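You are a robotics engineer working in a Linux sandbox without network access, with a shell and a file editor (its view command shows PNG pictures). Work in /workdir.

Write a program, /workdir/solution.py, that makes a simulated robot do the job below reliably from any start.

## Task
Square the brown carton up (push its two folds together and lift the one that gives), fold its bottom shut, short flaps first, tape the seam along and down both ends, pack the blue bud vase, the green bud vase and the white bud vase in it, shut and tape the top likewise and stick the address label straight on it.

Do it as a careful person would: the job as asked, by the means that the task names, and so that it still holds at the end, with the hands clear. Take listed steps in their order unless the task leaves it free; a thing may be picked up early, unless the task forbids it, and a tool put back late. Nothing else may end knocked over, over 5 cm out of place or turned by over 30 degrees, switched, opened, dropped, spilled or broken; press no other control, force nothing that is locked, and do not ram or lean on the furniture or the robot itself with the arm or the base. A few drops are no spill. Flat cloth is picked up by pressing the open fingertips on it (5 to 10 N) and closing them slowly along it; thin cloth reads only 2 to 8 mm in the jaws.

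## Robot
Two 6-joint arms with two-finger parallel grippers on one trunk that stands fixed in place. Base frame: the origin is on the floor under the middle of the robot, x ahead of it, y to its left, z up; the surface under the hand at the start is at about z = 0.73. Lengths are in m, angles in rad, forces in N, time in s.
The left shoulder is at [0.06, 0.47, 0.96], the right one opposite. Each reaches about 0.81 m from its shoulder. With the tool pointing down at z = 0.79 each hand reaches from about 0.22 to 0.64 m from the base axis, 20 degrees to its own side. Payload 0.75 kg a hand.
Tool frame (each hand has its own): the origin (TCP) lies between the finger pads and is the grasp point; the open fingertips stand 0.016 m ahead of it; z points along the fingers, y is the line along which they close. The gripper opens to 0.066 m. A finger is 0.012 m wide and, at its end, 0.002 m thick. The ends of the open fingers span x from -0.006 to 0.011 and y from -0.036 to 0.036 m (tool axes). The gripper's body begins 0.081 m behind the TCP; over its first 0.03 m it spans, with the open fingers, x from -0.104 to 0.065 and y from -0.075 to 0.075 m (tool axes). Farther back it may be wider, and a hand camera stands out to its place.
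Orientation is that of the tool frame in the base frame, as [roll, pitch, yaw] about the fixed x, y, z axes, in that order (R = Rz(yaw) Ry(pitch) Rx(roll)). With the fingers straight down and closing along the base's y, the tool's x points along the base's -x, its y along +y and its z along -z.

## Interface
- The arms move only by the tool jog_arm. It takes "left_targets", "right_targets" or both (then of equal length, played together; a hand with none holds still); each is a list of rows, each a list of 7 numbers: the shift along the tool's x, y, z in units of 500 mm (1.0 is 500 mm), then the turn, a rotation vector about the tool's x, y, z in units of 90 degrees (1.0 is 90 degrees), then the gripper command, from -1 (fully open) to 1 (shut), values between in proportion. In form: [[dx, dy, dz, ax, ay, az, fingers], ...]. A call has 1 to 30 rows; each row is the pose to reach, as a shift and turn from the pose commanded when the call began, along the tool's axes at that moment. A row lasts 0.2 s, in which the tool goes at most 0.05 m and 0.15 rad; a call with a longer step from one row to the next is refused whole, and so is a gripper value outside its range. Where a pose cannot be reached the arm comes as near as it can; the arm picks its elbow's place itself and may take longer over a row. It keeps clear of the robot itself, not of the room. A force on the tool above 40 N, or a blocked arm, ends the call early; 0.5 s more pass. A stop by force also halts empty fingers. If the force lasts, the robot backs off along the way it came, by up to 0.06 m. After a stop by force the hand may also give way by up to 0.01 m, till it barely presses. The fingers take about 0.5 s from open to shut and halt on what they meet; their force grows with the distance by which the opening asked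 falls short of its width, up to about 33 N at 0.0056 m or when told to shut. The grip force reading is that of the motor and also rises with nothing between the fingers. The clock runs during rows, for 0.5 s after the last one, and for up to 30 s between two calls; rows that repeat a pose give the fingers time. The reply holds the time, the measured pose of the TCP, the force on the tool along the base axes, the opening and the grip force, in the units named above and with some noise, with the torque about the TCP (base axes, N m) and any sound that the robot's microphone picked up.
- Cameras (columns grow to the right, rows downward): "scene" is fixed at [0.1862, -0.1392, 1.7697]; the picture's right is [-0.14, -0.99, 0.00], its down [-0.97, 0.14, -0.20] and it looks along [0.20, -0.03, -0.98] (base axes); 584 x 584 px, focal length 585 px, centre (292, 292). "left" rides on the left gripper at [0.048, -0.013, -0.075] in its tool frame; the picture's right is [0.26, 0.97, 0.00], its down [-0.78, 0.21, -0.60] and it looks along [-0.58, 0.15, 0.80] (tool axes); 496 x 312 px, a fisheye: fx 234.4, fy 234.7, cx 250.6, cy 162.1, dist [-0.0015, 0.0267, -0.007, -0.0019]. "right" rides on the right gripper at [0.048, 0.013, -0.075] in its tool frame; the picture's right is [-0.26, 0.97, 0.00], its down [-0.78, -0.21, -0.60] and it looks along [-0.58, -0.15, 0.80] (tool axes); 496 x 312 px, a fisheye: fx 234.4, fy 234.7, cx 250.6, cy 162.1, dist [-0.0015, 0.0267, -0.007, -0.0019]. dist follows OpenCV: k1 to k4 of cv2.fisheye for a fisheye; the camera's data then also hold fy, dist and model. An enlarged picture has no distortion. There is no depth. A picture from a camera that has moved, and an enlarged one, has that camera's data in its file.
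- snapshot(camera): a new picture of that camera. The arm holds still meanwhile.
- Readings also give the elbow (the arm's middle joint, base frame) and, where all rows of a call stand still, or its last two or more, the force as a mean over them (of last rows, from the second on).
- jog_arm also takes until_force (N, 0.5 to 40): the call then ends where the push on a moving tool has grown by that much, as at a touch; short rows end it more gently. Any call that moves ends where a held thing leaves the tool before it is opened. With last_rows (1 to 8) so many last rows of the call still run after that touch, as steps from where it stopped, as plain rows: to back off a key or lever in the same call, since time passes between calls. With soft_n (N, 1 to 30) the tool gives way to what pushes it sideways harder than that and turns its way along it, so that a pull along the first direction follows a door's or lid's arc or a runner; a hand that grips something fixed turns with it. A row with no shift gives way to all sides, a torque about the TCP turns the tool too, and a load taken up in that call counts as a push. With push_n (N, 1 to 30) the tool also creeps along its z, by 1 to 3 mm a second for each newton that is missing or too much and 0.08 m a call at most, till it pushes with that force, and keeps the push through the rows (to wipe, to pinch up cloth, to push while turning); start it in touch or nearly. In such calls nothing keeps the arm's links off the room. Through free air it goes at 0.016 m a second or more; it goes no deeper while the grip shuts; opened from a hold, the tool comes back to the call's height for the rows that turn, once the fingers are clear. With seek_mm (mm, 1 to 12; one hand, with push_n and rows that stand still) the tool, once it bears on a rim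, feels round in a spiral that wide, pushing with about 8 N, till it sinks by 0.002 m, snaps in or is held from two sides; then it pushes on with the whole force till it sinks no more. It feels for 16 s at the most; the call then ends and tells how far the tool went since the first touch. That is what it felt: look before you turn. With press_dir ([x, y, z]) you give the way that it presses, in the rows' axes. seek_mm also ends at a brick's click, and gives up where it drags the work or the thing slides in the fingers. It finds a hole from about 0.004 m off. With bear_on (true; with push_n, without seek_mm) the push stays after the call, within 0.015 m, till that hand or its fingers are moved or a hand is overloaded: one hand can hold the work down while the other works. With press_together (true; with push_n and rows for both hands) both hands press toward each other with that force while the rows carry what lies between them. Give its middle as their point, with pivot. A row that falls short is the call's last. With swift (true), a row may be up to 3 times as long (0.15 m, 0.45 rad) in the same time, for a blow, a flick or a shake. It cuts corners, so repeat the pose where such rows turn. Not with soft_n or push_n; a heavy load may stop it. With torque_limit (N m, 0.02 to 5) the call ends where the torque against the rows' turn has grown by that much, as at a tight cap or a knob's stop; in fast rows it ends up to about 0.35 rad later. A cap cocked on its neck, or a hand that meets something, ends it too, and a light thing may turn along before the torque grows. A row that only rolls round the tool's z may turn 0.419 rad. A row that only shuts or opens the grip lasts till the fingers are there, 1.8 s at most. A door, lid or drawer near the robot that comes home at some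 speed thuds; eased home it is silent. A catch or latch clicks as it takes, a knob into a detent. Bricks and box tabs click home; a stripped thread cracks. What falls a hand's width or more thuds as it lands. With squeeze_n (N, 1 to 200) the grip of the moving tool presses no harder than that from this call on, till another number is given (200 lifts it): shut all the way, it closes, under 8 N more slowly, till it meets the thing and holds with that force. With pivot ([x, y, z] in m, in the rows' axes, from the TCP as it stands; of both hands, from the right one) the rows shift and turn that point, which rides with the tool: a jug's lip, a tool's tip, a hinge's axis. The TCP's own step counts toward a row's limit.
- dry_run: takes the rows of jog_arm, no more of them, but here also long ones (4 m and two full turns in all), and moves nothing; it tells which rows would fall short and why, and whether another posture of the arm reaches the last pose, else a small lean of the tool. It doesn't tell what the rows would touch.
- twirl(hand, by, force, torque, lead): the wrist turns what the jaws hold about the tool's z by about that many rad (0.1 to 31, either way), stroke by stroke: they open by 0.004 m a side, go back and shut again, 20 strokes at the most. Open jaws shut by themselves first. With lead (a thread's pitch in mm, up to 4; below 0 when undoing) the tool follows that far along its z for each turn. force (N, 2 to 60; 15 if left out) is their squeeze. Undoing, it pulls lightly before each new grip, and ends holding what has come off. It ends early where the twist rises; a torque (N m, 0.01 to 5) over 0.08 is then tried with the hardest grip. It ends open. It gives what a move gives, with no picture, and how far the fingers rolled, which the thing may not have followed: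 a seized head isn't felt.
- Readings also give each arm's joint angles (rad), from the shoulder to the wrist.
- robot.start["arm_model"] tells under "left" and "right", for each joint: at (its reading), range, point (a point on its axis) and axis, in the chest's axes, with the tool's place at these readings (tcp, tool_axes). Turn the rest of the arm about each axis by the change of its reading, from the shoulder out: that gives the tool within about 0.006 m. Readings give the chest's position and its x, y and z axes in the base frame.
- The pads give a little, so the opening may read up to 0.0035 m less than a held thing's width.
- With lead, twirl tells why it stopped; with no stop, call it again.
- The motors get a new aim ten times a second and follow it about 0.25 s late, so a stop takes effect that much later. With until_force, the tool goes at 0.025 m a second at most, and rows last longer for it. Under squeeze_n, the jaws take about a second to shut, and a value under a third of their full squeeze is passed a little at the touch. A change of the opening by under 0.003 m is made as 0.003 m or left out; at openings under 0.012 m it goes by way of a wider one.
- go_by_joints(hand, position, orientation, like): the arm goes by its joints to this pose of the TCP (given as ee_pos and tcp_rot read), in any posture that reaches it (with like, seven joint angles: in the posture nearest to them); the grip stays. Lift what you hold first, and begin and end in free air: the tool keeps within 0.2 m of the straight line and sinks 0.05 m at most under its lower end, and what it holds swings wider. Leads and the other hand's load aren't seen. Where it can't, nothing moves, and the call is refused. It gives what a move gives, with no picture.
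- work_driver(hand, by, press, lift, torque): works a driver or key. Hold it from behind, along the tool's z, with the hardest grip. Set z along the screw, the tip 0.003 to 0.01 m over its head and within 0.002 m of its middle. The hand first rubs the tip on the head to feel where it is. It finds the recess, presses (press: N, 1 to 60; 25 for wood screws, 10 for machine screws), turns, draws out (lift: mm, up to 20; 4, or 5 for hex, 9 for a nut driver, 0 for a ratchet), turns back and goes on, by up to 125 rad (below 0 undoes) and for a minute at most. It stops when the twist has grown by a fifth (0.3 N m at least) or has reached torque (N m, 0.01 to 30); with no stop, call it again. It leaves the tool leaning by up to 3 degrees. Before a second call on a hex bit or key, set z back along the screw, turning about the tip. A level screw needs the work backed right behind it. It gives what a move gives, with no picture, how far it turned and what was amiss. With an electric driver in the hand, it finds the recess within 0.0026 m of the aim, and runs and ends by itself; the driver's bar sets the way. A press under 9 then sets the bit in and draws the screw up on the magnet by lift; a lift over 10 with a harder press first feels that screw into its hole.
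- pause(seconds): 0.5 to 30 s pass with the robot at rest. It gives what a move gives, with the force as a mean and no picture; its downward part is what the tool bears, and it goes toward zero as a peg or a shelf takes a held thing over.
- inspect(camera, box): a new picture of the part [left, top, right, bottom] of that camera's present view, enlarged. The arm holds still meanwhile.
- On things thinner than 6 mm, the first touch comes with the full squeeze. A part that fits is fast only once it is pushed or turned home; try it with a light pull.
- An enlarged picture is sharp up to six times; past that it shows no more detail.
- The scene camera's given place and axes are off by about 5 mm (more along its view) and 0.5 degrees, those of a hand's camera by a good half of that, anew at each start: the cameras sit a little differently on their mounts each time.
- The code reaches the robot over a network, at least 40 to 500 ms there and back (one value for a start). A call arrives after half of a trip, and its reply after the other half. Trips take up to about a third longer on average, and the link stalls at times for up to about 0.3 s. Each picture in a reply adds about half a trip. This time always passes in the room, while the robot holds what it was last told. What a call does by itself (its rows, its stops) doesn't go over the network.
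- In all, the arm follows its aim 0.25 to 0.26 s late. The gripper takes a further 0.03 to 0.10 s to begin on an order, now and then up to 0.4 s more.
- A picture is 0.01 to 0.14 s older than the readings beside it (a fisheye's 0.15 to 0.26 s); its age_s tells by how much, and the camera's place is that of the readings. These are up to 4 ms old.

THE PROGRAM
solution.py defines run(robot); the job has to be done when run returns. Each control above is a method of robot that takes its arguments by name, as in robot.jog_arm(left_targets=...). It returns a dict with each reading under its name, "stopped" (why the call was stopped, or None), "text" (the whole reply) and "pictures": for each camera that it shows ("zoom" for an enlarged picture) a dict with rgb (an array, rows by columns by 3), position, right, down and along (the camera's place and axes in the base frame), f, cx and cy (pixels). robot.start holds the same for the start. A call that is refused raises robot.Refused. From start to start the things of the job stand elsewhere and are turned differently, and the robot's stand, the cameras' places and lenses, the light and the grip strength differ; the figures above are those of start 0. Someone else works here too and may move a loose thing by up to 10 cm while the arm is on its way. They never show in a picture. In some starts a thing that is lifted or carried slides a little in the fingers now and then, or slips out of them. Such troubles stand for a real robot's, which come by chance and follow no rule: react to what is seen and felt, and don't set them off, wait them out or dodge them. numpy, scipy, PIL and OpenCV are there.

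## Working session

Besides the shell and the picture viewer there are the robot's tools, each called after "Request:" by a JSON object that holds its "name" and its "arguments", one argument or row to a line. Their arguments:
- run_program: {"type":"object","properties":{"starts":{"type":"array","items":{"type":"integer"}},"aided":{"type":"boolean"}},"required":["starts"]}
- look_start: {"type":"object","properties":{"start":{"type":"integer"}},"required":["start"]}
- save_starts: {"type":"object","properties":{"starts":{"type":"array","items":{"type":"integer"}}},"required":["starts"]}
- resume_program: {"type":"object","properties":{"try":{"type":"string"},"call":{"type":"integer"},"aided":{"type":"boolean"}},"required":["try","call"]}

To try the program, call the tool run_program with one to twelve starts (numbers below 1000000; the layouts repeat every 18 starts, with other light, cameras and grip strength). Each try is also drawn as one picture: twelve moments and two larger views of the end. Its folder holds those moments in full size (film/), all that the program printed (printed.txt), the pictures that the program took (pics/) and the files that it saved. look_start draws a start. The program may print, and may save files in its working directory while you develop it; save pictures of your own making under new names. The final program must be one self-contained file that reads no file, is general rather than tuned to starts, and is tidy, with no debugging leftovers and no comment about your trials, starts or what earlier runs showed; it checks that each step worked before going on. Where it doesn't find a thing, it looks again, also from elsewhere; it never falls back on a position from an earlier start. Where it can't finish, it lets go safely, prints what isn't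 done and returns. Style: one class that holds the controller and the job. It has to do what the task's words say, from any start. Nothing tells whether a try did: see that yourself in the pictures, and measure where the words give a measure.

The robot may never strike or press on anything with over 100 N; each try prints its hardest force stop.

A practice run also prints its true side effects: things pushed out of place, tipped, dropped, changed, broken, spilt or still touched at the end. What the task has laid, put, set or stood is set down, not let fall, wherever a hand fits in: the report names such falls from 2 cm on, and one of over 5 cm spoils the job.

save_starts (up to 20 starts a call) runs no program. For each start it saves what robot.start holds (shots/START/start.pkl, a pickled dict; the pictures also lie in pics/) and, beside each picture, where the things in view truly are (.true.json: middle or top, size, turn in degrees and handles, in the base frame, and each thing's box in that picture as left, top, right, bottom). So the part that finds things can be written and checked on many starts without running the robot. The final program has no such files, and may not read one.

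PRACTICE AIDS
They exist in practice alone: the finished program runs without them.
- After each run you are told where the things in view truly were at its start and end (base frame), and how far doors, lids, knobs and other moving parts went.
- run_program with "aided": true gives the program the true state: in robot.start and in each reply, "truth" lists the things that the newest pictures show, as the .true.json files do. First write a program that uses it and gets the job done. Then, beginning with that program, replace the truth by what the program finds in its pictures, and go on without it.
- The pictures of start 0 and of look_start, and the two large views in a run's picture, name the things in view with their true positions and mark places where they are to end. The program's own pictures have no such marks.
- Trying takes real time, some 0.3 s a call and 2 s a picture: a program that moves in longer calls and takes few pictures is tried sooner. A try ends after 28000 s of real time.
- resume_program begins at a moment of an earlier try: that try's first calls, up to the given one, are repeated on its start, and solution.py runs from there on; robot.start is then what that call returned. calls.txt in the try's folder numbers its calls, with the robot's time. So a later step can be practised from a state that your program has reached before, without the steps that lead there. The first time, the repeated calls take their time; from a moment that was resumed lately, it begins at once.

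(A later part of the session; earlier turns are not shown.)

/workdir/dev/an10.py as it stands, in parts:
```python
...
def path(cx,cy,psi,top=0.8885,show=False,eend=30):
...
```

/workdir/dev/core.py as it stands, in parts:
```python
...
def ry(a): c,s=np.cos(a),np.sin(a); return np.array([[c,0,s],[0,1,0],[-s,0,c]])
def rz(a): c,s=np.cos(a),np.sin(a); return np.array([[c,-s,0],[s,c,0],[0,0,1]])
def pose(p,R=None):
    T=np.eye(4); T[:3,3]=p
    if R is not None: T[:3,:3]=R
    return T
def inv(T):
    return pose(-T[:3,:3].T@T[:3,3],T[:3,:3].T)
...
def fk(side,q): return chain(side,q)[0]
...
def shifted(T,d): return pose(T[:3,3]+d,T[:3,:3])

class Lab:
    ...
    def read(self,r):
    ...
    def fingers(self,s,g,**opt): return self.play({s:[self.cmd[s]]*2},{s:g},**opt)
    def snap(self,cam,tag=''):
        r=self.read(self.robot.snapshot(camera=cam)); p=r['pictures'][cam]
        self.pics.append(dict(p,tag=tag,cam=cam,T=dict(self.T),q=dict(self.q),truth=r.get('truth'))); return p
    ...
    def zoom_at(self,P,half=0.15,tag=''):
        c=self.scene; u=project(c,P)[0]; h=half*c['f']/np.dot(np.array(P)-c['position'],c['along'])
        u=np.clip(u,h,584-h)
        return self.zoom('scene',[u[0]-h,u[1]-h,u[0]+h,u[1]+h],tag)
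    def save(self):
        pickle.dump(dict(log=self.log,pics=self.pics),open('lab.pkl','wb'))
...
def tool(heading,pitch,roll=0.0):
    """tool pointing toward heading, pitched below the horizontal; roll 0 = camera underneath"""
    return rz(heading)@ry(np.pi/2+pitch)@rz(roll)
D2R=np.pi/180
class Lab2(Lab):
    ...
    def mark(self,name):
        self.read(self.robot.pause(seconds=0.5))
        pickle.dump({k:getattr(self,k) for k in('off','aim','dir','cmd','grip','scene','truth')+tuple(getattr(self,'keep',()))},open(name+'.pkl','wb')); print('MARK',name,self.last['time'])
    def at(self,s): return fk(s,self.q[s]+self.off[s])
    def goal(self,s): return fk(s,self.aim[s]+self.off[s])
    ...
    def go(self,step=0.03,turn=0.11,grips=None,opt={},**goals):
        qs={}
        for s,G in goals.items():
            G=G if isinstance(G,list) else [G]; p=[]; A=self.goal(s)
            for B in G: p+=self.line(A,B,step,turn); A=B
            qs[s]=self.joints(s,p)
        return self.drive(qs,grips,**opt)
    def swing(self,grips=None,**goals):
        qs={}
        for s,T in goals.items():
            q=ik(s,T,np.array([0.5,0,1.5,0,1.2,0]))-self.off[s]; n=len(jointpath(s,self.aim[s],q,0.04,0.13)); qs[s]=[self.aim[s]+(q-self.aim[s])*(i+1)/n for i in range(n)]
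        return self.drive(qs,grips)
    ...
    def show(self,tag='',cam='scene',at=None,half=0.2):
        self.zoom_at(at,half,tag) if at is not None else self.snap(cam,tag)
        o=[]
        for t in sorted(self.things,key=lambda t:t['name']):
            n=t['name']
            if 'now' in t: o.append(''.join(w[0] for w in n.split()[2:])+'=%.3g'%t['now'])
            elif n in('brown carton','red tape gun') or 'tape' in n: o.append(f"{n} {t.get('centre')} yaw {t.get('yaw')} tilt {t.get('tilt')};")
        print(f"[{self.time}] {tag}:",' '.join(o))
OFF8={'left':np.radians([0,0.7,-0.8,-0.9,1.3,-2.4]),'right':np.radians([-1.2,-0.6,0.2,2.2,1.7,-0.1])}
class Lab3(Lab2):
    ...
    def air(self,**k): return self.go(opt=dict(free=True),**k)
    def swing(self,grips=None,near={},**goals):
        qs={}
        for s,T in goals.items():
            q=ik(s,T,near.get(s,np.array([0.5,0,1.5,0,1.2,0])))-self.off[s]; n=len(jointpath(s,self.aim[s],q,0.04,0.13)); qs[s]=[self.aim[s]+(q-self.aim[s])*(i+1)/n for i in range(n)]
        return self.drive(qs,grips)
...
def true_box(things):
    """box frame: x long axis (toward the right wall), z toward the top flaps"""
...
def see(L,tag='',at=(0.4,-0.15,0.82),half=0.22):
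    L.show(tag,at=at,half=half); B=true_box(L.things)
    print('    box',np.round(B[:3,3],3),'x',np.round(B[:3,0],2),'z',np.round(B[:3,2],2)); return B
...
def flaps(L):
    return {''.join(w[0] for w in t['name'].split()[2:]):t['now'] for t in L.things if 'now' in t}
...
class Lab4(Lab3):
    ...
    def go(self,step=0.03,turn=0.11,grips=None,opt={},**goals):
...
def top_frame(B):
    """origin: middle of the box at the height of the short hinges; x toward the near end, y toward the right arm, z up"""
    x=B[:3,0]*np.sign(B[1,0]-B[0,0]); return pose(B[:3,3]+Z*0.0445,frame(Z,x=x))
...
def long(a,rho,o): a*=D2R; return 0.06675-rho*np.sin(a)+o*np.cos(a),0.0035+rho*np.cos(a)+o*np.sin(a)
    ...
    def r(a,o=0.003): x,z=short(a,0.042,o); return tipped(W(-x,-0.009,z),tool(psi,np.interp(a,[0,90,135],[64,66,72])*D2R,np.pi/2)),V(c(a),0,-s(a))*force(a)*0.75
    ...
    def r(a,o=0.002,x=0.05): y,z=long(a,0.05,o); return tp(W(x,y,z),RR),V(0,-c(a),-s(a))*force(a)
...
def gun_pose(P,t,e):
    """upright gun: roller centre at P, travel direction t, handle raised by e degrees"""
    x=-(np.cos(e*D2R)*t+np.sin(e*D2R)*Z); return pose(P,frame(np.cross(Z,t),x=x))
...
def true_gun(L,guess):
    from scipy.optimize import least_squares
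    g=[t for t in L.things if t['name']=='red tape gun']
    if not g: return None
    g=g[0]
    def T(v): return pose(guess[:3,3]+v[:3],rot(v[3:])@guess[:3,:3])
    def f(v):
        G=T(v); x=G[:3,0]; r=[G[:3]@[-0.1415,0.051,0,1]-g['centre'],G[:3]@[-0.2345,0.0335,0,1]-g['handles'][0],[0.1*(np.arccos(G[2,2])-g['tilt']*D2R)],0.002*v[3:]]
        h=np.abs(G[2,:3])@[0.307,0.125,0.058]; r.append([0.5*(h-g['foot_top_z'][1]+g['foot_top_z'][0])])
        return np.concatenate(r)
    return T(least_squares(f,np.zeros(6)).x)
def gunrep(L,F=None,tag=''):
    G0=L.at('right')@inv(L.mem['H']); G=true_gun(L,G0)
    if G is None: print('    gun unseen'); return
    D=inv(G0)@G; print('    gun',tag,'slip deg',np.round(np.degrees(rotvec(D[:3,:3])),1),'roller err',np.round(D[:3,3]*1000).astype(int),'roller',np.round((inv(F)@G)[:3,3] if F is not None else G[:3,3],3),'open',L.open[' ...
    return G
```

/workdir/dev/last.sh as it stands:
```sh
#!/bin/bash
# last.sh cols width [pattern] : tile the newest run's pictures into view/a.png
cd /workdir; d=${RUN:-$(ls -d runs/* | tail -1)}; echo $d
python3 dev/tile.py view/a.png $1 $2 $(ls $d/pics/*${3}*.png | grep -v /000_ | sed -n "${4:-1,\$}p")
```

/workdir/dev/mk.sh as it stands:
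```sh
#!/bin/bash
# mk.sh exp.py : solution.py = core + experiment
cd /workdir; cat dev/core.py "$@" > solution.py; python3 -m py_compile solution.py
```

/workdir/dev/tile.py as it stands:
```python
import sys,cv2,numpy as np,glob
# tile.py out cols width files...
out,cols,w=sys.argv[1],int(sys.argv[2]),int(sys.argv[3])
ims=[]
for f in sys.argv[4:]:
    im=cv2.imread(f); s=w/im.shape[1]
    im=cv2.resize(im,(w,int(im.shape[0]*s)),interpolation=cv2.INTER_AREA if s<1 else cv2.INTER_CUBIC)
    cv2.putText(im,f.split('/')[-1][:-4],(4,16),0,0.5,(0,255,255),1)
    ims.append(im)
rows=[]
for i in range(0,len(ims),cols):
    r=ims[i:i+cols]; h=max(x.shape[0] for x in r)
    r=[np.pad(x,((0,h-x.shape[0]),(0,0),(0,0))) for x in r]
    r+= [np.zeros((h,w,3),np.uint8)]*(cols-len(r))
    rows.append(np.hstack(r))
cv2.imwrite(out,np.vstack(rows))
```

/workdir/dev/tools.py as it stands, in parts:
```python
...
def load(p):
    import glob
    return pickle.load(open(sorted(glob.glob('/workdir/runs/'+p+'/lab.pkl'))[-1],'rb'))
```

View /workdir/view/a.png

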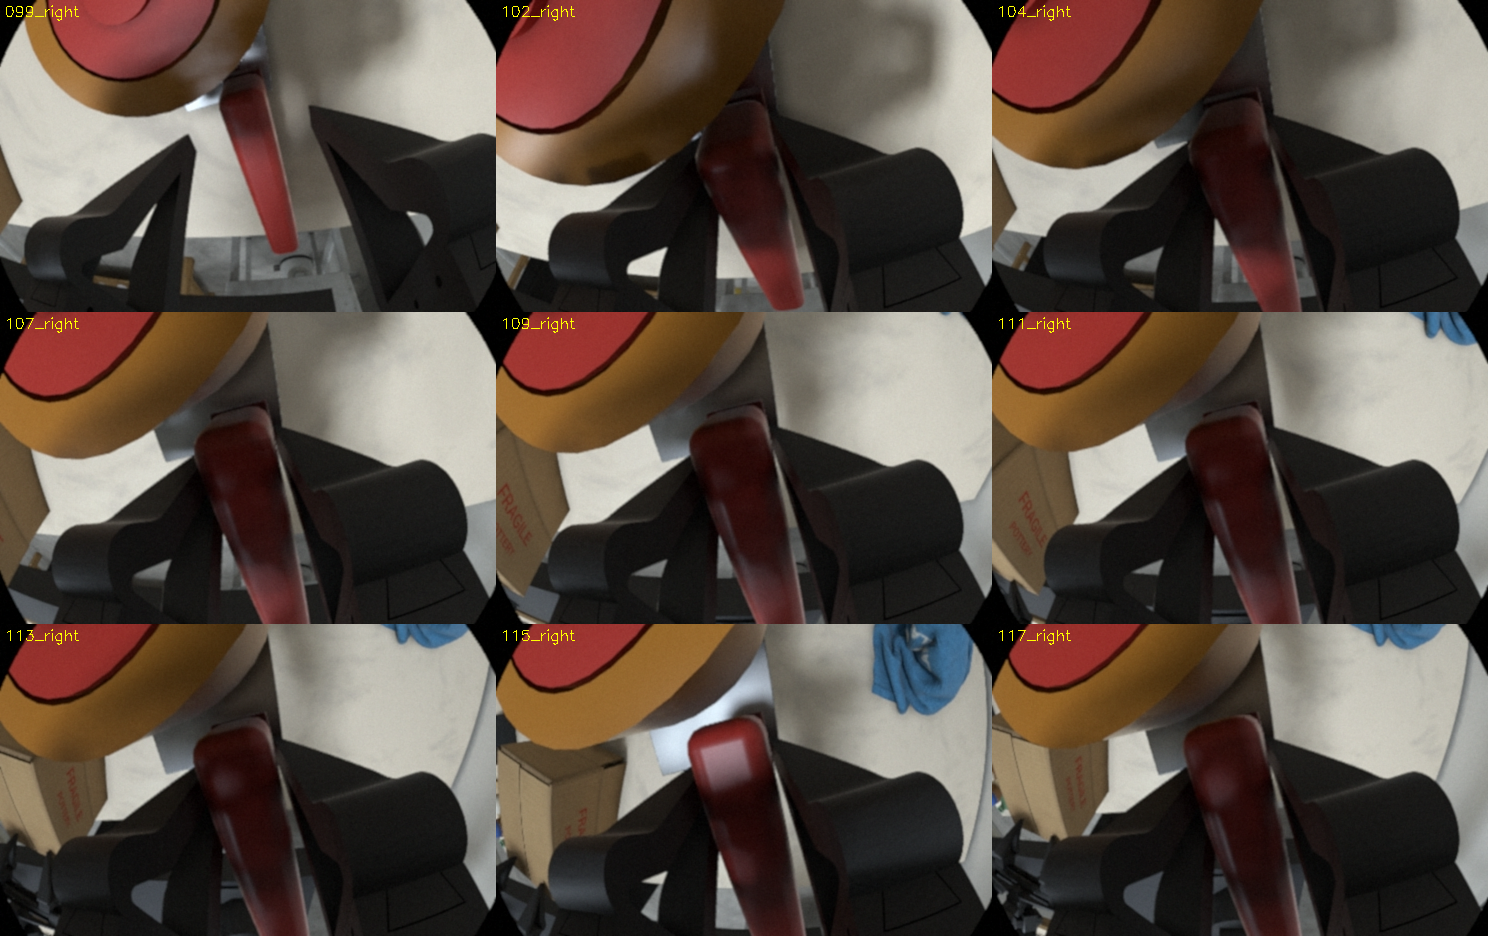

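```bash
cd /workdir; python3 - <<'E'
import sys; sys.path.insert(0,'dev')
from core import *
d=pickle.load(open('runs/041_start8/lab.pkl','rb'))
for p in d['pics']:
    if p['cam']=='right':
        g=[t for t in p['truth'] if t['name']=='red tape gun'][0]; T=fk('right',p['q']['right']+OFF8['right'])
        print(np.round(T[:3,3],3),np.round(T[:3,2],2),g['centre'],g['handles'],g['yaw'],g['tilt'],g['foot_top_z'])
E
```

```text
[ 0.383 -0.532  0.794] [ 0. -0. -1.] [0.424, -0.506, 0.759] [[0.335, -0.538, 0.759]] 9.0 0 [0.73, 0.788]
[ 0.382 -0.532  0.753] [ 0.01 -0.01 -1.  ] [0.426, -0.506, 0.759] [[0.337, -0.538, 0.759]] 9.0 0 [0.73, 0.788]
[ 0.394 -0.531  0.799] [ 0.   -0.01 -1.  ] [0.441, -0.505, 0.8] [[0.352, -0.537, 0.811]] 9.0 6 [0.754, 0.847]
[ 0.417 -0.527  0.841] [-0.   -0.01 -1.  ] [0.466, -0.501, 0.837] [[0.379, -0.532, 0.859]] 9.0 13 [0.773, 0.901]
[ 0.451 -0.521  0.877] [ 0.   -0.01 -1.  ] [0.5, -0.495, 0.871] [[0.413, -0.527, 0.895]] 9.0 15 [0.805, 0.938]
[ 0.478 -0.518  0.895] [-0.   -0.01 -1.  ] [0.527, -0.492, 0.889] [[0.441, -0.523, 0.913]] 9.0 15 [0.821, 0.957]
[ 0.48  -0.517  0.974] [ 0.   -0.01 -1.  ] [0.529, -0.491, 0.968] [[0.443, -0.522, 0.994]] 9.0 16 [0.897, 1.038]
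[ 0.483 -0.516  0.98 ] [ 0.43  0.05 -0.9 ] [0.531, -0.489, 0.989] [[0.442, -0.521, 0.98]] 9.0 6 [0.945, 1.034]
[ 0.478 -0.518  1.014] [ 0.   -0.01 -1.  ] [0.53, -0.492, 1.004] [[0.446, -0.522, 1.038]] 9.0 21 [0.921, 1.087]
```

```bash
cd /workdir; python3 - <<'E'
s=open('dev/core.py').read()
s=s.replace("""0.002*v[3:]]""","""0.002*v[3:],[0.1*(x[1]*np.cos(g['yaw']*D2R)-x[0]*np.sin(g['yaw']*D2R))]]""")
s=s.replace("""    return T(least_squares(f,np.zeros(6)).x)""","""    return T(min((least_squares(f,np.r_[0,0,0,guess[:3,1]*a]) for a in(0.01,0.3,-0.3)),key=lambda r:r.cost).x)""")
open('dev/core.py','w').write(s)
E
cat > dev/e25.py <<'E'
def run(robot):
    L=Lab4(robot,OFF8,'/workdir/runs/037_start8/long.pkl')
    try:
        F=top_frame(see(L)); t=F[:3,0]; W=lambda x,y,z: F[:3,3]+F[:3,:3]@[x,y,z]; psi=np.arctan2(t[1],t[0]); V=lambda x,y,z: F[:3,:3]@[x,y,z]
        L.go(left=(L.goal('left'),-Z*26))
        yaw=9*D2R; G=pose(np.array([0.424,-0.506,0.759])-rz(yaw)@[-0.1415,0.051,0],rz(yaw))
        H=pose([-0.187,0.0335,-0.007],tool(0,90*D2R,np.pi)); T=G@H; L.mem['H']=H
        L.swing(right=shifted(T,Z*0.12),grips=dict(right=-0.6),near=dict(right=np.array([0,0,2,0,0.6,2.8])))
        L.air(right=shifted(T,Z*0.04)); L.air(right=T)
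        L.fingers('right',1,squeeze_n=12); print(L.last['right_grasp_force'])
        def hang(tag):
            L.snap('right'); g=[o for o in L.things if o['name']=='red tape gun']
            if not g: L.show(at=L.at('right')[:3,3],half=0.25)
            G=gunrep(L,tag=tag); D=inv(G)@L.at('right'); print('      TCP in gun',np.round(D[:3,3],4),'tilt',np.degrees(np.arcsin(D[0,2]))); return D
        L.load['right']=(0.45,np.array([0.05,0,0.05]))
        piv=G[:3]@[0.01,0.0335,-0.029,1]
        def arc(a,p=90): return pose(piv+rz(yaw)@ry(a*D2R)@rz(-yaw)@(T[:3,3]-piv),tool(yaw,p*D2R,np.pi))
        for a in(20,40,60):
            L.go(right=[arc(a-10),arc(a)],step=0.012); L.mem['H']=hang(str(a))
        L.go(right=shifted(arc(60,70),Z*0.08)); L.mem['H']=hang('tilted')
        L.fingers('right',1,squeeze_n=200); L.mem['H']=H=hang('tight'); L.load['right']=(0.45,inv(H)[:3]@[-0.11,0.04,0,1])
        U=gun_pose(W(-0.13,0,0.07),t,95)@H; p=L.goal('right')[:3,3]
        L.go(right=[pose(p+Z*0.06,tool(yaw,90*D2R,np.pi))]+[pose(p+Z*0.08,tool(a,90*D2R,np.pi)) for a in np.linspace(yaw,psi-np.pi/2-np.pi,5)]+[U]); L.mem['H']=H=hang('upright'); L.snap('left')
        L.mark('gun')
    finally: L.save()
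E
dev/mk.sh dev/e25.py
```

```text
(no output)
```

Request:
{"name": "resume_program", "arguments": {
  "try": "037_start8",
  "call": 69,
  "aided": true
}}

```text
start 8: the program crashed; ended at 154 s after 16 calls; force stops 0; side effects: parcel back bottom is still touched; parcel front bottom is still touched; picture: runs/042_start8/film.png
truly, at the start (base frame, m): brown carton middle [0.401, -0.127, 0.732], turned -82.0 degrees; bud vase middle [0.348, 0.215, 0.777], turned 75.0 degrees; brown carton inside top [0.359, -0.133, 0.798], turned -82.0 degrees; bud vase middle [0.331, 0.12, 0.777], turned 75.0 degrees; bud vase middle [0.42, 0.15, 0.777], turned 75.0 degrees; address label middle [0.538, 0.106, 0.805], turned -89.0 degrees; brown carton left wall middle [0.396, -0.092, 0.738], turned to 2.0 degrees (shut 90.0, open 0.0); brown carton front bottom flap middle [0.321, -0.138, 0.732], turned to 0.0 degrees (shut 90.0, open 0.0); brown carton left bottom flap middle [0.319, -0.103, 0.738], turned to 0.0 degrees (shut 90.0, open 0.0); brown carton back wall middle [0.42, -0.255, 0.74], turned to 178.0 degrees (shut 90.0, open 0.0); brown carton back bottom flap middle [0.339, -0.267, 0.74], turned to 0.0 degrees (shut 90.0, open 0.0); brown carton left top flap middle [0.473, -0.081, 0.738], turned to 0.0 degrees (shut 90.0, open 0.0); brown carton front top flap middle [0.482, -0.115, 0.732], turned to 0.0 degrees (shut 90.0, open 0.0); vase board middle [0.377, 0.157, 0.736], turned -105.0 degrees; brown carton back top flap middle [0.5, -0.244, 0.74], turned to 0.0 degrees (shut 90.0, open 0.0); label feeder middle [0.57, 0.106, 0.767], turned -89.0 degrees
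truly, at the end (base frame, m): brown carton middle [0.388, -0.252, 0.844], turned -24.0 degrees; bud vase middle [0.348, 0.215, 0.777], turned 75.0 degrees; brown carton inside top [0.416, -0.191, 0.886], turned -24.0 degrees; bud vase middle [0.331, 0.12, 0.777], turned 75.0 degrees; bud vase middle [0.42, 0.15, 0.777], turned 75.0 degrees; address label middle [0.538, 0.106, 0.805], turned -89.0 degrees; brown carton left bottom flap middle [0.355, -0.163, 0.888], turned to 90.0 degrees (shut 90.0, open 0.0); brown carton left wall middle [0.325, -0.149, 0.844], turned to 88.7 degrees (shut 90.0, open 0.0); brown carton front bottom flap middle [0.402, -0.221, 0.892], turned to 90.4 degrees (shut 90.0, open 0.0); brown carton back bottom flap middle [0.433, -0.161, 0.891], turned to 90.4 degrees (shut 90.0, open 0.0); brown carton back wall middle [0.446, -0.131, 0.843], turned to 91.3 degrees (shut 90.0, open 0.0); brown carton right bottom flap middle [0.48, -0.219, 0.888], turned to 90.0 degrees (shut 90.0, open 0.0); brown carton left top flap middle [0.325, -0.149, 0.766], turned to -0.0 degrees (shut 90.0, open 0.0); brown carton front top flap middle [0.389, -0.251, 0.763], turned to 1.2 degrees (shut 90.0, open 0.0); brown carton right wall middle [0.51, -0.233, 0.844], turned to 88.7 degrees (shut 90.0, open 0.0); brown carton right top flap middle [0.51, -0.234, 0.766], turned to -0.0 degrees (shut 90.0, open 0.0)
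truly, parts that move: brown carton left wall turns from 90 (shut) to 0 (open) degrees: 2 at the start, 2 to 88.7 on the way, 88.7 at the end; brown carton front bottom flap turns from 90 (shut) to 0 (open) degrees: 0 at the start, 0 to 90.4 on the way, 90.4 at the end; brown carton left bottom flap turns from 90 (shut) to 0 (open) degrees: 0 at the start, 0 to 90 on the way, 90 at the end; brown carton back wall turns from 90 (shut) to 0 (open) degrees: 178 at the start, 91.3 to 178 on the way, 91.3 at the end; brown carton back bottom flap turns from 90 (shut) to 0 (open) degrees: 0 at the start, 0 to 90.4 on the way, 90.4 at the end; brown carton left top flap turns from 90 (shut) to 0 (open) degrees: 0 at the start, 0 to 0 on the way, -0 at the end; brown carton front top flap turns from 90 (shut) to 0 (open) degrees: 0 at the start, 0 to 1.4 on the way, 1.2 at the end; brown carton back top flap turns from 90 (shut) to 0 (open) degrees: 0 at the start, 0 to 0 on the way, 0 at the end
[129.1] : brown carton [0.388, -0.252, 0.844] yaw -24.0 tilt 90; bbf=84 bw=91.3 fbf=79.3 ftf=1.4 lbf=89.1 ltf=-0 lw=88.7 rbf=89.3 rw=88.7 red tape gun [0.424, -0.506, 0.759] yaw 9.0 tilt 0;
    box [ 0.417 -0.192  0.844] x [ 0.91 -0.42 -0.  ] z [-0. -0. -1.]
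9.7
    gun 20 slip deg [0.6 1.1 2. ] roller err [-21   7 -73] roller [ 0.575 -0.531  0.759] open 0.0179 Fr [ -2.  -0. -10.] e [ 4. -3.  4.]
      TCP in gun [-0.1661  0.033   0.0626] tilt 1.0413693387588736
    gun 40 slip deg [-0.1 -0.3  0.1] roller err [-38   1 -52] roller [ 0.575 -0.531  0.759] open 0.0 Fr [-14.   1.  -1.] e [ 2. -3.  1.]
      TCP in gun [-0.1278  0.0319  0.1157] tilt 0.7214652335331274
    gun 60 slip deg [-0.1 -0.   0.3] roller err [-57   2 -40] roller [ 0.575 -0.531  0.759] open 0.0 Fr [-16.  -0.  -3.] e [ 1. -3.  3.]
      TCP in gun [-0.0711  0.0305  0.156 ] tilt 0.7077528315010689
[153.5] : brown carton [0.388, -0.252, 0.844] yaw -24.0 tilt 90; bbf=90.4 bw=91.3 fbf=90.4 ftf=1.2 lbf=90 ltf=-0 lw=88.7 rbf=90 rtf=-0 rw=88.7
    gun unseen
Traceback (most recent call last):
  File "solution.py", line 408, in run
    L.go(right=shifted(arc(60,70),Z*0.08)); L.mem['H']=hang('tilted')
                                                       ~~~~^^^^^^^^^^
  File "solution.py", line 402, in hang
    G=gunrep(L,tag=tag); D=inv(G)@L.at('right'); print('      TCP in gun',np.round(D[:3,3],4),'tilt',np.degrees(np.arcsin(D[0,2]))); return D
                           ~~~^^^
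  File "solution.py", line 17, in inv
    return pose(-T[:3,:3].T@T[:3,3],T[:3,:3].T)
                 ~^^^^^^^
TypeError: 'NoneType' object is not subscriptable
```

```bash
cd /workdir; sed -i 's/squeeze_n=12/squeeze_n=22/' dev/e25.py; dev/mk.sh dev/e25.py
```

```text
(no output)
```

Request:
{"name": "resume_program", "arguments": {
  "try": "037_start8",
  "call": 69,
  "aided": true
}}

```text
start 8: the program crashed; ended at 151 s after 17 calls; force stops 0; side effects: parcel back bottom is still touched; parcel front bottom is still touched; parcel gun is still touched; picture: runs/043_start8/film.png
truly, at the start (base frame, m): brown carton middle [0.401, -0.127, 0.732], turned -82.0 degrees; bud vase middle [0.348, 0.215, 0.777], turned 75.0 degrees; brown carton inside top [0.359, -0.133, 0.798], turned -82.0 degrees; bud vase middle [0.331, 0.12, 0.777], turned 75.0 degrees; bud vase middle [0.42, 0.15, 0.777], turned 75.0 degrees; address label middle [0.538, 0.106, 0.805], turned -89.0 degrees; brown carton left wall middle [0.396, -0.092, 0.738], turned to 2.0 degrees (shut 90.0, open 0.0); brown carton front bottom flap middle [0.321, -0.138, 0.732], turned to 0.0 degrees (shut 90.0, open 0.0); brown carton left bottom flap middle [0.319, -0.103, 0.738], turned to 0.0 degrees (shut 90.0, open 0.0); brown carton back wall middle [0.42, -0.255, 0.74], turned to 178.0 degrees (shut 90.0, open 0.0); brown carton back bottom flap middle [0.339, -0.267, 0.74], turned to 0.0 degrees (shut 90.0, open 0.0); brown carton left top flap middle [0.473, -0.081, 0.738], turned to 0.0 degrees (shut 90.0, open 0.0); brown carton front top flap middle [0.482, -0.115, 0.732], turned to 0.0 degrees (shut 90.0, open 0.0); vase board middle [0.377, 0.157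, 0.736], turned -105.0 degrees; brown carton back top flap middle [0.5, -0.244, 0.74], turned to 0.0 degrees (shut 90.0, open 0.0); label feeder middle [0.57, 0.106, 0.767], turned -89.0 degrees
truly, at the end (base frame, m): brown carton middle [0.388, -0.252, 0.844], turned -24.0 degrees; bud vase middle [0.348, 0.215, 0.777], turned 75.0 degrees; brown carton inside top [0.416, -0.191, 0.886], turned -24.0 degrees; bud vase middle [0.331, 0.12, 0.777], turned 75.0 degrees; bud vase middle [0.42, 0.15, 0.777], turned 75.0 degrees; address label middle [0.538, 0.106, 0.805], turned -89.0 degrees; brown carton left bottom flap middle [0.355, -0.163, 0.888], turned to 90.0 degrees (shut 90.0, open 0.0); brown carton left wall middle [0.325, -0.149, 0.844], turned to 88.7 degrees (shut 90.0, open 0.0); brown carton front bottom flap middle [0.402, -0.221, 0.892], turned to 90.4 degrees (shut 90.0, open 0.0); red tape gun middle [0.558, -0.485, 0.981], turned 9.0 degrees; brown carton back bottom flap middle [0.433, -0.161, 0.891], turned to 90.4 degrees (shut 90.0, open 0.0); brown carton back wall middle [0.446, -0.131, 0.843], turned to 91.3 degrees (shut 90.0, open 0.0); brown carton right bottom flap middle [0.48, -0.219, 0.888], turned to 90.0 degrees (shut 90.0, open 0.0); brown carton left top flap middle [0.325, -0.149, 0.766], turned to -0.0 degrees (shut 90.0, open 0.0); brown carton front top flap middle [0.389, -0.251, 0.763], turned to 1.2 degrees (shut 90.0, open 0.0); brown carton right wall middle [0.51, -0.233, 0.844], turned to 88.7 degrees (shut 90.0, open 0.0)
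truly, parts that move: brown carton left wall turns from 90 (shut) to 0 (open) degrees: 2 at the start, 2 to 88.7 on the way, 88.7 at the end; brown carton front bottom flap turns from 90 (shut) to 0 (open) degrees: 0 at the start, 0 to 90.4 on the way, 90.4 at the end; brown carton left bottom flap turns from 90 (shut) to 0 (open) degrees: 0 at the start, 0 to 90 on the way, 90 at the end; brown carton back wall turns from 90 (shut) to 0 (open) degrees: 178 at the start, 91.3 to 178 on the way, 91.3 at the end; brown carton back bottom flap turns from 90 (shut) to 0 (open) degrees: 0 at the start, 0 to 90.4 on the way, 90.4 at the end; brown carton left top flap turns from 90 (shut) to 0 (open) degrees: 0 at the start, 0 to 0 on the way, -0 at the end; brown carton front top flap turns from 90 (shut) to 0 (open) degrees: 0 at the start, 0 to 1.4 on the way, 1.2 at the end; brown carton back top flap turns from 90 (shut) to 0 (open) degrees: 0 at the start, 0 to 0 on the way, 0 at the end
[129.1] : brown carton [0.388, -0.252, 0.844] yaw -24.0 tilt 90; bbf=84 bw=91.3 fbf=79.3 ftf=1.4 lbf=89.1 ltf=-0 lw=88.7 rbf=89.3 rw=88.7 red tape gun [0.424, -0.506, 0.759] yaw 9.0 tilt 0;
    box [ 0.417 -0.192  0.844] x [ 0.91 -0.42 -0.  ] z [-0. -0. -1.]
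19.9
    gun 20 slip deg [-0.9 20.1  0.2] roller err [  1   1 -64] roller [ 0.592 -0.534  0.761] open 0.0221 Fr [ -2.   0. -14.] e [ 1. -3. -1.]
      TCP in gun [-0.1957  0.033  -0.0106] tilt 20.13692535198853
    gun 40 slip deg [ 0.3 19.7  0.4] roller err [ -3   1 -63] roller [ 0.607 -0.531  0.757] open 0.0221 Fr [-15.   1.  -4.] e [-0. -3. -2.]
      TCP in gun [-0.1987  0.0333 -0.016 ] tilt 39.81799889440402
    gun 60 slip deg [0.9 6.8 0. ] roller err [  2   1 -23] roller [ 0.65  -0.524  0.777] open 0.0219 Fr [-17.  -0.  -7.] e [-1. -3. -1.]
      TCP in gun [-0.1999  0.0326 -0.0178] tilt 46.650374441074774
    gun tilted slip deg [0.6 0.1 0.3] roller err [ 1  1 -4] roller [ 0.692 -0.517  0.92 ] open 0.0219 Fr [17. -2. -1.] e [ 4. -1.  3.]
      TCP in gun [-0.2003  0.0327 -0.0149] tilt 46.73758010719694
    gun tight slip deg [ 0.1  0.1 -0. ] roller err [ 1  0 -1] roller [ 0.692 -0.515  0.919] open 0.0219 Fr [15. -1. -3.] e [ 4. -1.  3.]
      TCP in gun [-0.2012  0.0325 -0.0142] tilt 46.79058323624556
Traceback (most recent call last):
  File "solution.py", line 411, in run
    L.go(right=[pose(p+Z*0.06,tool(yaw,90*D2R,np.pi))]+[pose(p+Z*0.08,tool(a,90*D2R,np.pi)) for a in np.linspace(yaw,psi-np.pi/2-np.pi,5)]+[U]); L.mem['H']=H=hang('upright'); L.snap('left')
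    ~~~~^^^^^^^^^^^^^^^^^^^^^^^^^^^^^^^^^^^^^^^^^^^^^^^^^^^^^^^^^^^^^^^^^^^^^^^^^^^^^^^^^^^^^^^^^^^^^^^^^^^^^^^^^^^^^^^^^^^^^^^^^^^^^^^^^^^^^^^
  File "solution.py", line 308, in go
    qs[s]=self.joints(s,p); Fs[s]=f
          ~~~~~~~~~~~^^^^^
  File "solution.py", line 181, in joints
    if n is None or (n-self.off[s]<QMIN).any() or (n-self.off[s]>QMAX).any(): raise RuntimeError(f'{s} cannot reach {T[:3,3]} {n}')
                                                                              ^^^^^^^^^^^^^^^^^^^^^^^^^^^^^^^^^^^^^^^^^^^^^^^^^^^^^
RuntimeError: right cannot reach [ 0.4979 -0.512   1.0716] [-0.0956  0.289   1.1458 -0.      1.7068  3.1053]
```

```bash
cd /workdir
python3 - <<'E'
s=open('dev/e25.py').read()
s=s.replace("psi-np.pi/2-np.pi,5)","psi+np.pi/2,5)").replace("for a in(20,40,60):\n            L.go(right=[arc(a-10),arc(a)],step=0.012); L.mem['H']=hang(str(a))","L.go(right=[arc(a) for a in(10,20,30,40,50,60)],step=0.012)").replace("L.mem['H']=hang('tilted')","L.mem['H']=pose([-0.2,0.033,-0.015],tool(0,43*D2R,np.pi))")
s=s.replace("""        L.mark('gun')
""","""        L.mark('gun')
        def g(x,z,e,fx=0,fz=0): return gun_pose(W(x,0.0,z),t,e)@H,V(fx,0,fz)
        def look(x,half=0.15): L.zoom_at(W(x,0,0),half); B=true_box(L.things); print('   box',np.round((inv(F)@B)[:3,3],3),{k:v for k,v in flaps(L).items() if k in('bbf','fbf')}); gunrep(L,F); [print(o) for o in L.things if 'tape' in o['name'] and 'gun' not in o['name']]
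        L.air(right=g(-0.13,-0.045,100)); look(-0.1)
        L.go(right=[g(-0.116,-0.045,100),g(-0.112,-0.045,100,3)],step=0.006); look(-0.1)
        L.go(right=[g(-0.112,0.0,100,3,2),g(-0.114,0.026,95,0,3)],step=0.008); look(-0.1)
        L.go(right=[g(-0.1,0.024,90,2,2),g(-0.09,0.016,85,2,-8)],step=0.006); look(-0.1)
        L.go(right=[g(0.0,0.016,80,3,-10)],step=0.008); look(-0.03); L.snap('left')
        L.mark('half')
""")
open('dev/e25.py','w').write(s)
E
dev/mk.sh dev/e25.py
```

```text
(no output)
```

Request:
{"name": "resume_program", "arguments": {
  "try": "037_start8",
  "call": 69,
  "aided": true
}}

```text
start 8: the program crashed; ended at 153 s after 11 calls; force stops 0; side effects: parcel back bottom is still touched; parcel front bottom is still touched; parcel gun is still touched; picture: runs/044_start8/film.png
truly, at the start (base frame, m): brown carton middle [0.401, -0.127, 0.732], turned -82.0 degrees; bud vase middle [0.348, 0.215, 0.777], turned 75.0 degrees; brown carton inside top [0.359, -0.133, 0.798], turned -82.0 degrees; bud vase middle [0.331, 0.12, 0.777], turned 75.0 degrees; bud vase middle [0.42, 0.15, 0.777], turned 75.0 degrees; address label middle [0.538, 0.106, 0.805], turned -89.0 degrees; brown carton left wall middle [0.396, -0.092, 0.738], turned to 2.0 degrees (shut 90.0, open 0.0); brown carton front bottom flap middle [0.321, -0.138, 0.732], turned to 0.0 degrees (shut 90.0, open 0.0); brown carton left bottom flap middle [0.319, -0.103, 0.738], turned to 0.0 degrees (shut 90.0, open 0.0); brown carton back wall middle [0.42, -0.255, 0.74], turned to 178.0 degrees (shut 90.0, open 0.0); brown carton back bottom flap middle [0.339, -0.267, 0.74], turned to 0.0 degrees (shut 90.0, open 0.0); brown carton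 left top flap middle [0.473, -0.081, 0.738], turned to 0.0 degrees (shut 90.0, open 0.0); brown carton front top flap middle [0.482, -0.115, 0.732], turned to 0.0 degrees (shut 90.0, open 0.0); vase board middle [0.377, 0.157, 0.736], turned -105.0 degrees; brown carton back top flap middle [0.5, -0.244, 0.74], turned to 0.0 degrees (shut 90.0, open 0.0); label feeder middle [0.57, 0.106, 0.767], turned -89.0 degrees
truly, at the end (base frame, m): brown carton middle [0.388, -0.252, 0.844], turned -24.0 degrees; bud vase middle [0.348, 0.215, 0.777], turned 75.0 degrees; brown carton inside top [0.416, -0.191, 0.886], turned -24.0 degrees; bud vase middle [0.331, 0.12, 0.777], turned 75.0 degrees; bud vase middle [0.42, 0.15, 0.777], turned 75.0 degrees; address label middle [0.538, 0.106, 0.805], turned -89.0 degrees; brown carton left bottom flap middle [0.355, -0.163, 0.888], turned to 90.0 degrees (shut 90.0, open 0.0); brown carton left wall middle [0.325, -0.149, 0.844], turned to 88.7 degrees (shut 90.0, open 0.0); red tape gun middle [0.553, -0.486, 0.969], turned 9.0 degrees; brown carton front bottom flap middle [0.402, -0.221, 0.892], turned to 90.4 degrees (shut 90.0, open 0.0); brown carton back bottom flap middle [0.433, -0.161, 0.891], turned to 90.4 degrees (shut 90.0, open 0.0); brown carton back wall middle [0.446, -0.131, 0.843], turned to 91.3 degrees (shut 90.0, open 0.0); brown carton right bottom flap middle [0.48, -0.219, 0.888], turned to 90.0 degrees (shut 90.0, open 0.0); brown carton left top flap middle [0.325, -0.149, 0.766], turned to -0.0 degrees (shut 90.0, open 0.0); brown carton front top flap middle [0.389, -0.251, 0.763], turned to 1.2 degrees (shut 90.0, open 0.0); brown carton right wall middle [0.51, -0.233, 0.844], turned to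 88.7 degrees (shut 90.0, open 0.0)
truly, parts that move: brown carton left wall turns from 90 (shut) to 0 (open) degrees: 2 at the start, 2 to 88.7 on the way, 88.7 at the end; brown carton front bottom flap turns from 90 (shut) to 0 (open) degrees: 0 at the start, 0 to 90.4 on the way, 90.4 at the end; brown carton left bottom flap turns from 90 (shut) to 0 (open) degrees: 0 at the start, 0 to 90 on the way, 90 at the end; brown carton back wall turns from 90 (shut) to 0 (open) degrees: 178 at the start, 91.3 to 178 on the way, 91.3 at the end; brown carton back bottom flap turns from 90 (shut) to 0 (open) degrees: 0 at the start, 0 to 90.4 on the way, 90.4 at the end; brown carton left top flap turns from 90 (shut) to 0 (open) degrees: 0 at the start, 0 to 0 on the way, -0 at the end; brown carton front top flap turns from 90 (shut) to 0 (open) degrees: 0 at the start, 0 to 1.4 on the way, 1.2 at the end; brown carton back top flap turns from 90 (shut) to 0 (open) degrees: 0 at the start, 0 to 0 on the way, 0 at the end
[129.1] : brown carton [0.388, -0.252, 0.844] yaw -24.0 tilt 90; bbf=84 bw=91.3 fbf=79.3 ftf=1.4 lbf=89.1 ltf=-0 lw=88.7 rbf=89.3 rw=88.7 red tape gun [0.424, -0.506, 0.759] yaw 9.0 tilt 0;
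    box [ 0.417 -0.192  0.844] x [ 0.91 -0.42 -0.  ] z [-0. -0. -1.]
17.2
    gun tight slip deg [1.1 4.7 0.2] roller err [  0   1 -25] roller [ 0.68  -0.518  0.896] open 0.0219 Fr [18. -2. -2.] e [ 4. -0.  2.]
      TCP in gun [-0.2004  0.0323 -0.0072] tilt 51.74063376360803
Traceback (most recent call last):
  File "solution.py", line 410, in run
    L.go(right=[pose(p+Z*0.06,tool(yaw,90*D2R,np.pi))]+[pose(p+Z*0.08,tool(a,90*D2R,np.pi)) for a in np.linspace(yaw,psi+np.pi/2,5)]+[U]); L.mem['H']=H=hang('upright'); L.snap('left')
    ~~~~^^^^^^^^^^^^^^^^^^^^^^^^^^^^^^^^^^^^^^^^^^^^^^^^^^^^^^^^^^^^^^^^^^^^^^^^^^^^^^^^^^^^^^^^^^^^^^^^^^^^^^^^^^^^^^^^^^^^^^^^^^^^^^^^^
  File "solution.py", line 308, in go
    qs[s]=self.joints(s,p); Fs[s]=f
          ~~~~~~~~~~~^^^^^
  File "solution.py", line 181, in joints
    if n is None or (n-self.off[s]<QMIN).any() or (n-self.off[s]>QMAX).any(): raise RuntimeError(f'{s} cannot reach {T[:3,3]} {n}')
                                                                              ^^^^^^^^^^^^^^^^^^^^^^^^^^^^^^^^^^^^^^^^^^^^^^^^^^^^^
RuntimeError: right cannot reach [ 0.583 -0.261  1.155] None
```

```bash
cd /workdir; python3 - <<'E'
s=open('dev/e25.py').read()
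s=s.replace("U=gun_pose(W(-0.13,0,0.07),t,95)@H","U=gun_pose(W(-0.12,0.14,-0.02),t,90)@H").replace("L.air(right=g(-0.13,-0.045,100)); look(-0.1)","L.air(right=[gun_pose(W(-0.135,0.1,-0.04),t,95)@H,g(-0.133,-0.045,97)[0]]); look(-0.1)").replace("-0.045,100","-0.045,97").replace("0.0,100,3,2","0.0,93,3,2").replace("0.026,95","0.026,88").replace("0.024,90","0.024,85")
open('dev/e25.py','w').write(s)
E
dev/mk.sh dev/e25.py
```

```text
(no output)
```

Request:
{"name": "resume_program", "arguments": {
  "try": "037_start8",
  "call": 69,
  "aided": true
}}

```text
start 8: the program ran to its end; ended at 176 s after 28 calls; force stops 0; side effects: parcel back bottom is still touched; parcel front bottom is still touched; parcel gun is still touched; picture: runs/045_start8/film.png
truly, at the start (base frame, m): brown carton middle [0.401, -0.127, 0.732], turned -82.0 degrees; bud vase middle [0.348, 0.215, 0.777], turned 75.0 degrees; brown carton inside top [0.359, -0.133, 0.798], turned -82.0 degrees; bud vase middle [0.331, 0.12, 0.777], turned 75.0 degrees; bud vase middle [0.42, 0.15, 0.777], turned 75.0 degrees; address label middle [0.538, 0.106, 0.805], turned -89.0 degrees; brown carton left wall middle [0.396, -0.092, 0.738], turned to 2.0 degrees (shut 90.0, open 0.0); brown carton front bottom flap middle [0.321, -0.138, 0.732], turned to 0.0 degrees (shut 90.0, open 0.0); brown carton left bottom flap middle [0.319, -0.103, 0.738], turned to 0.0 degrees (shut 90.0, open 0.0); brown carton back wall middle [0.42, -0.255, 0.74], turned to 178.0 degrees (shut 90.0, open 0.0); brown carton back bottom flap middle [0.339, -0.267, 0.74], turned to 0.0 degrees (shut 90.0, open 0.0); brown carton left top flap middle [0.473, -0.081, 0.738], turned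 to 0.0 degrees (shut 90.0, open 0.0); brown carton front top flap middle [0.482, -0.115, 0.732], turned to 0.0 degrees (shut 90.0, open 0.0); vase board middle [0.377, 0.157, 0.736], turned -105.0 degrees; brown carton back top flap middle [0.5, -0.244, 0.74], turned to 0.0 degrees (shut 90.0, open 0.0); label feeder middle [0.57, 0.106, 0.767], turned -89.0 degrees
truly, at the end (base frame, m): brown carton middle [0.388, -0.252, 0.844], turned -24.0 degrees; bud vase middle [0.348, 0.215, 0.777], turned 75.0 degrees; brown carton inside top [0.416, -0.191, 0.886], turned -24.0 degrees; bud vase middle [0.331, 0.12, 0.777], turned 75.0 degrees; bud vase middle [0.42, 0.15, 0.777], turned 75.0 degrees; address label middle [0.538, 0.106, 0.805], turned -89.0 degrees; brown carton left bottom flap middle [0.355, -0.163, 0.888], turned to 90.0 degrees (shut 90.0, open 0.0); brown carton left wall middle [0.325, -0.149, 0.844], turned to 88.7 degrees (shut 90.0, open 0.0); brown carton front bottom flap middle [0.402, -0.221, 0.892], turned to 90.4 degrees (shut 90.0, open 0.0); red tape gun middle [0.435, -0.202, 1.053], turned -26.0 degrees; brown carton back bottom flap middle [0.433, -0.161, 0.891], turned to 90.4 degrees (shut 90.0, open 0.0); brown carton back wall middle [0.446, -0.131, 0.843], turned to 91.3 degrees (shut 90.0, open 0.0); brown carton right bottom flap middle [0.48, -0.219, 0.888], turned to 90.0 degrees (shut 90.0, open 0.0); brown carton left top flap middle [0.325, -0.149, 0.766], turned to -0.0 degrees (shut 90.0, open 0.0); brown carton right wall middle [0.51, -0.233, 0.844], turned to 88.7 degrees (shut 90.0, open 0.0); vase board middle [0.377, 0.157, 0.736], turned -105.0 degrees
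truly, parts that move: brown carton left wall turns from 90 (shut) to 0 (open) degrees: 2 at the start, 2 to 88.7 on the way, 88.7 at the end; brown carton front bottom flap turns from 90 (shut) to 0 (open) degrees: 0 at the start, 0 to 90.4 on the way, 90.4 at the end; brown carton left bottom flap turns from 90 (shut) to 0 (open) degrees: 0 at the start, 0 to 90 on the way, 90 at the end; brown carton back wall turns from 90 (shut) to 0 (open) degrees: 178 at the start, 91.3 to 178 on the way, 91.3 at the end; brown carton back bottom flap turns from 90 (shut) to 0 (open) degrees: 0 at the start, 0 to 90.4 on the way, 90.4 at the end; brown carton left top flap turns from 90 (shut) to 0 (open) degrees: 0 at the start, 0 to 0 on the way, -0 at the end; brown carton front top flap turns from 90 (shut) to 0 (open) degrees: 0 at the start, 0 to 1.4 on the way, 1.2 at the end; brown carton back top flap turns from 90 (shut) to 0 (open) degrees: 0 at the start, 0 to 0 on the way, 0 at the end
[129.1] : brown carton [0.388, -0.252, 0.844] yaw -24.0 tilt 90; bbf=84 bw=91.3 fbf=79.3 ftf=1.4 lbf=89.1 ltf=-0 lw=88.7 rbf=89.3 rw=88.7 red tape gun [0.424, -0.506, 0.759] yaw 9.0 tilt 0;
    box [ 0.417 -0.192  0.844] x [ 0.91 -0.42 -0.  ] z [-0. -0. -1.]
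19.6
    gun tight slip deg [-0.7 -0.8  0.5] roller err [2 2 3] roller [ 0.695 -0.515  0.924] open 0.0219 Fr [19. -2. -1.] e [ 6. -1.  4.]
      TCP in gun [-0.2015  0.0328 -0.0146] tilt 46.19810800191566
    gun upright slip deg [-0.3 -0.4 -1.5] roller err [-5 -1 -2] roller [ 0.472 -0.372  0.874] open 0.0219 Fr [19. -1.  0.] e [ 4. -3.  1.]
      TCP in gun [-0.1974  0.0286 -0.0109] tilt 45.72649177459296
MARK gun 162.4
   box [ 0.    -0.    -0.045] {'fbf': 90.4, 'bbf': 90.4}
    gun  slip deg [ 1.2 -0.1  0.1] roller err [-1 -1 -2] roller [-0.134 -0.002 -0.043] open 0.0219 Fr [-20.  -4.  -8.] e [ 0. -2.  0.]
   box [ 0.    -0.    -0.045] {'fbf': 90.4, 'bbf': 90.4}
    gun  slip deg [ 0.7 -0.1 -0.2] roller err [-1 -2  0] roller [-0.114 -0.003 -0.043] open 0.0219 Fr [25.  3. -3.] e [3. 1. 2.]
   box [ 0.    -0.    -0.045] {'fbf': 90.4, 'bbf': 90.4}
    gun  slip deg [-0.6 -0.2  0. ] roller err [4 0 1] roller [-0.119 -0.007  0.029] open 0.0219 Fr [18.  5.  0.] e [4. 2. 8.]
   >> ['heard: rip']
   box [ 0.    -0.    -0.045] {'fbf': 90.4, 'bbf': 90.4}
    gun  slip deg [-0.1 -0.1 -0.1] roller err [ 3 -2  1] roller [-0.087 -0.     0.017] open 0.0219 Fr [17.  5. 10.] e [-3.  2.  4.]
   >> ['heard: rip, rip, rip']
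   box [ 0.    -0.    -0.045] {'fbf': 90.4, 'bbf': 90.4}
    gun  slip deg [ 0.7 -0.  -0.2] roller err [ 2 -3  1] roller [0.003 0.002 0.017] open 0.0219 Fr [13.  6. 10.] e [-3.  1.  3.]
MARK half 175.9
```

```bash
cd /workdir; grep pause runs/045_start8/calls.txt | tail -2; dev/last.sh 4 380 '' '5,$'
```

```text
85 162.4 s pause
97 175.9 s pause
runs/045_start8
```

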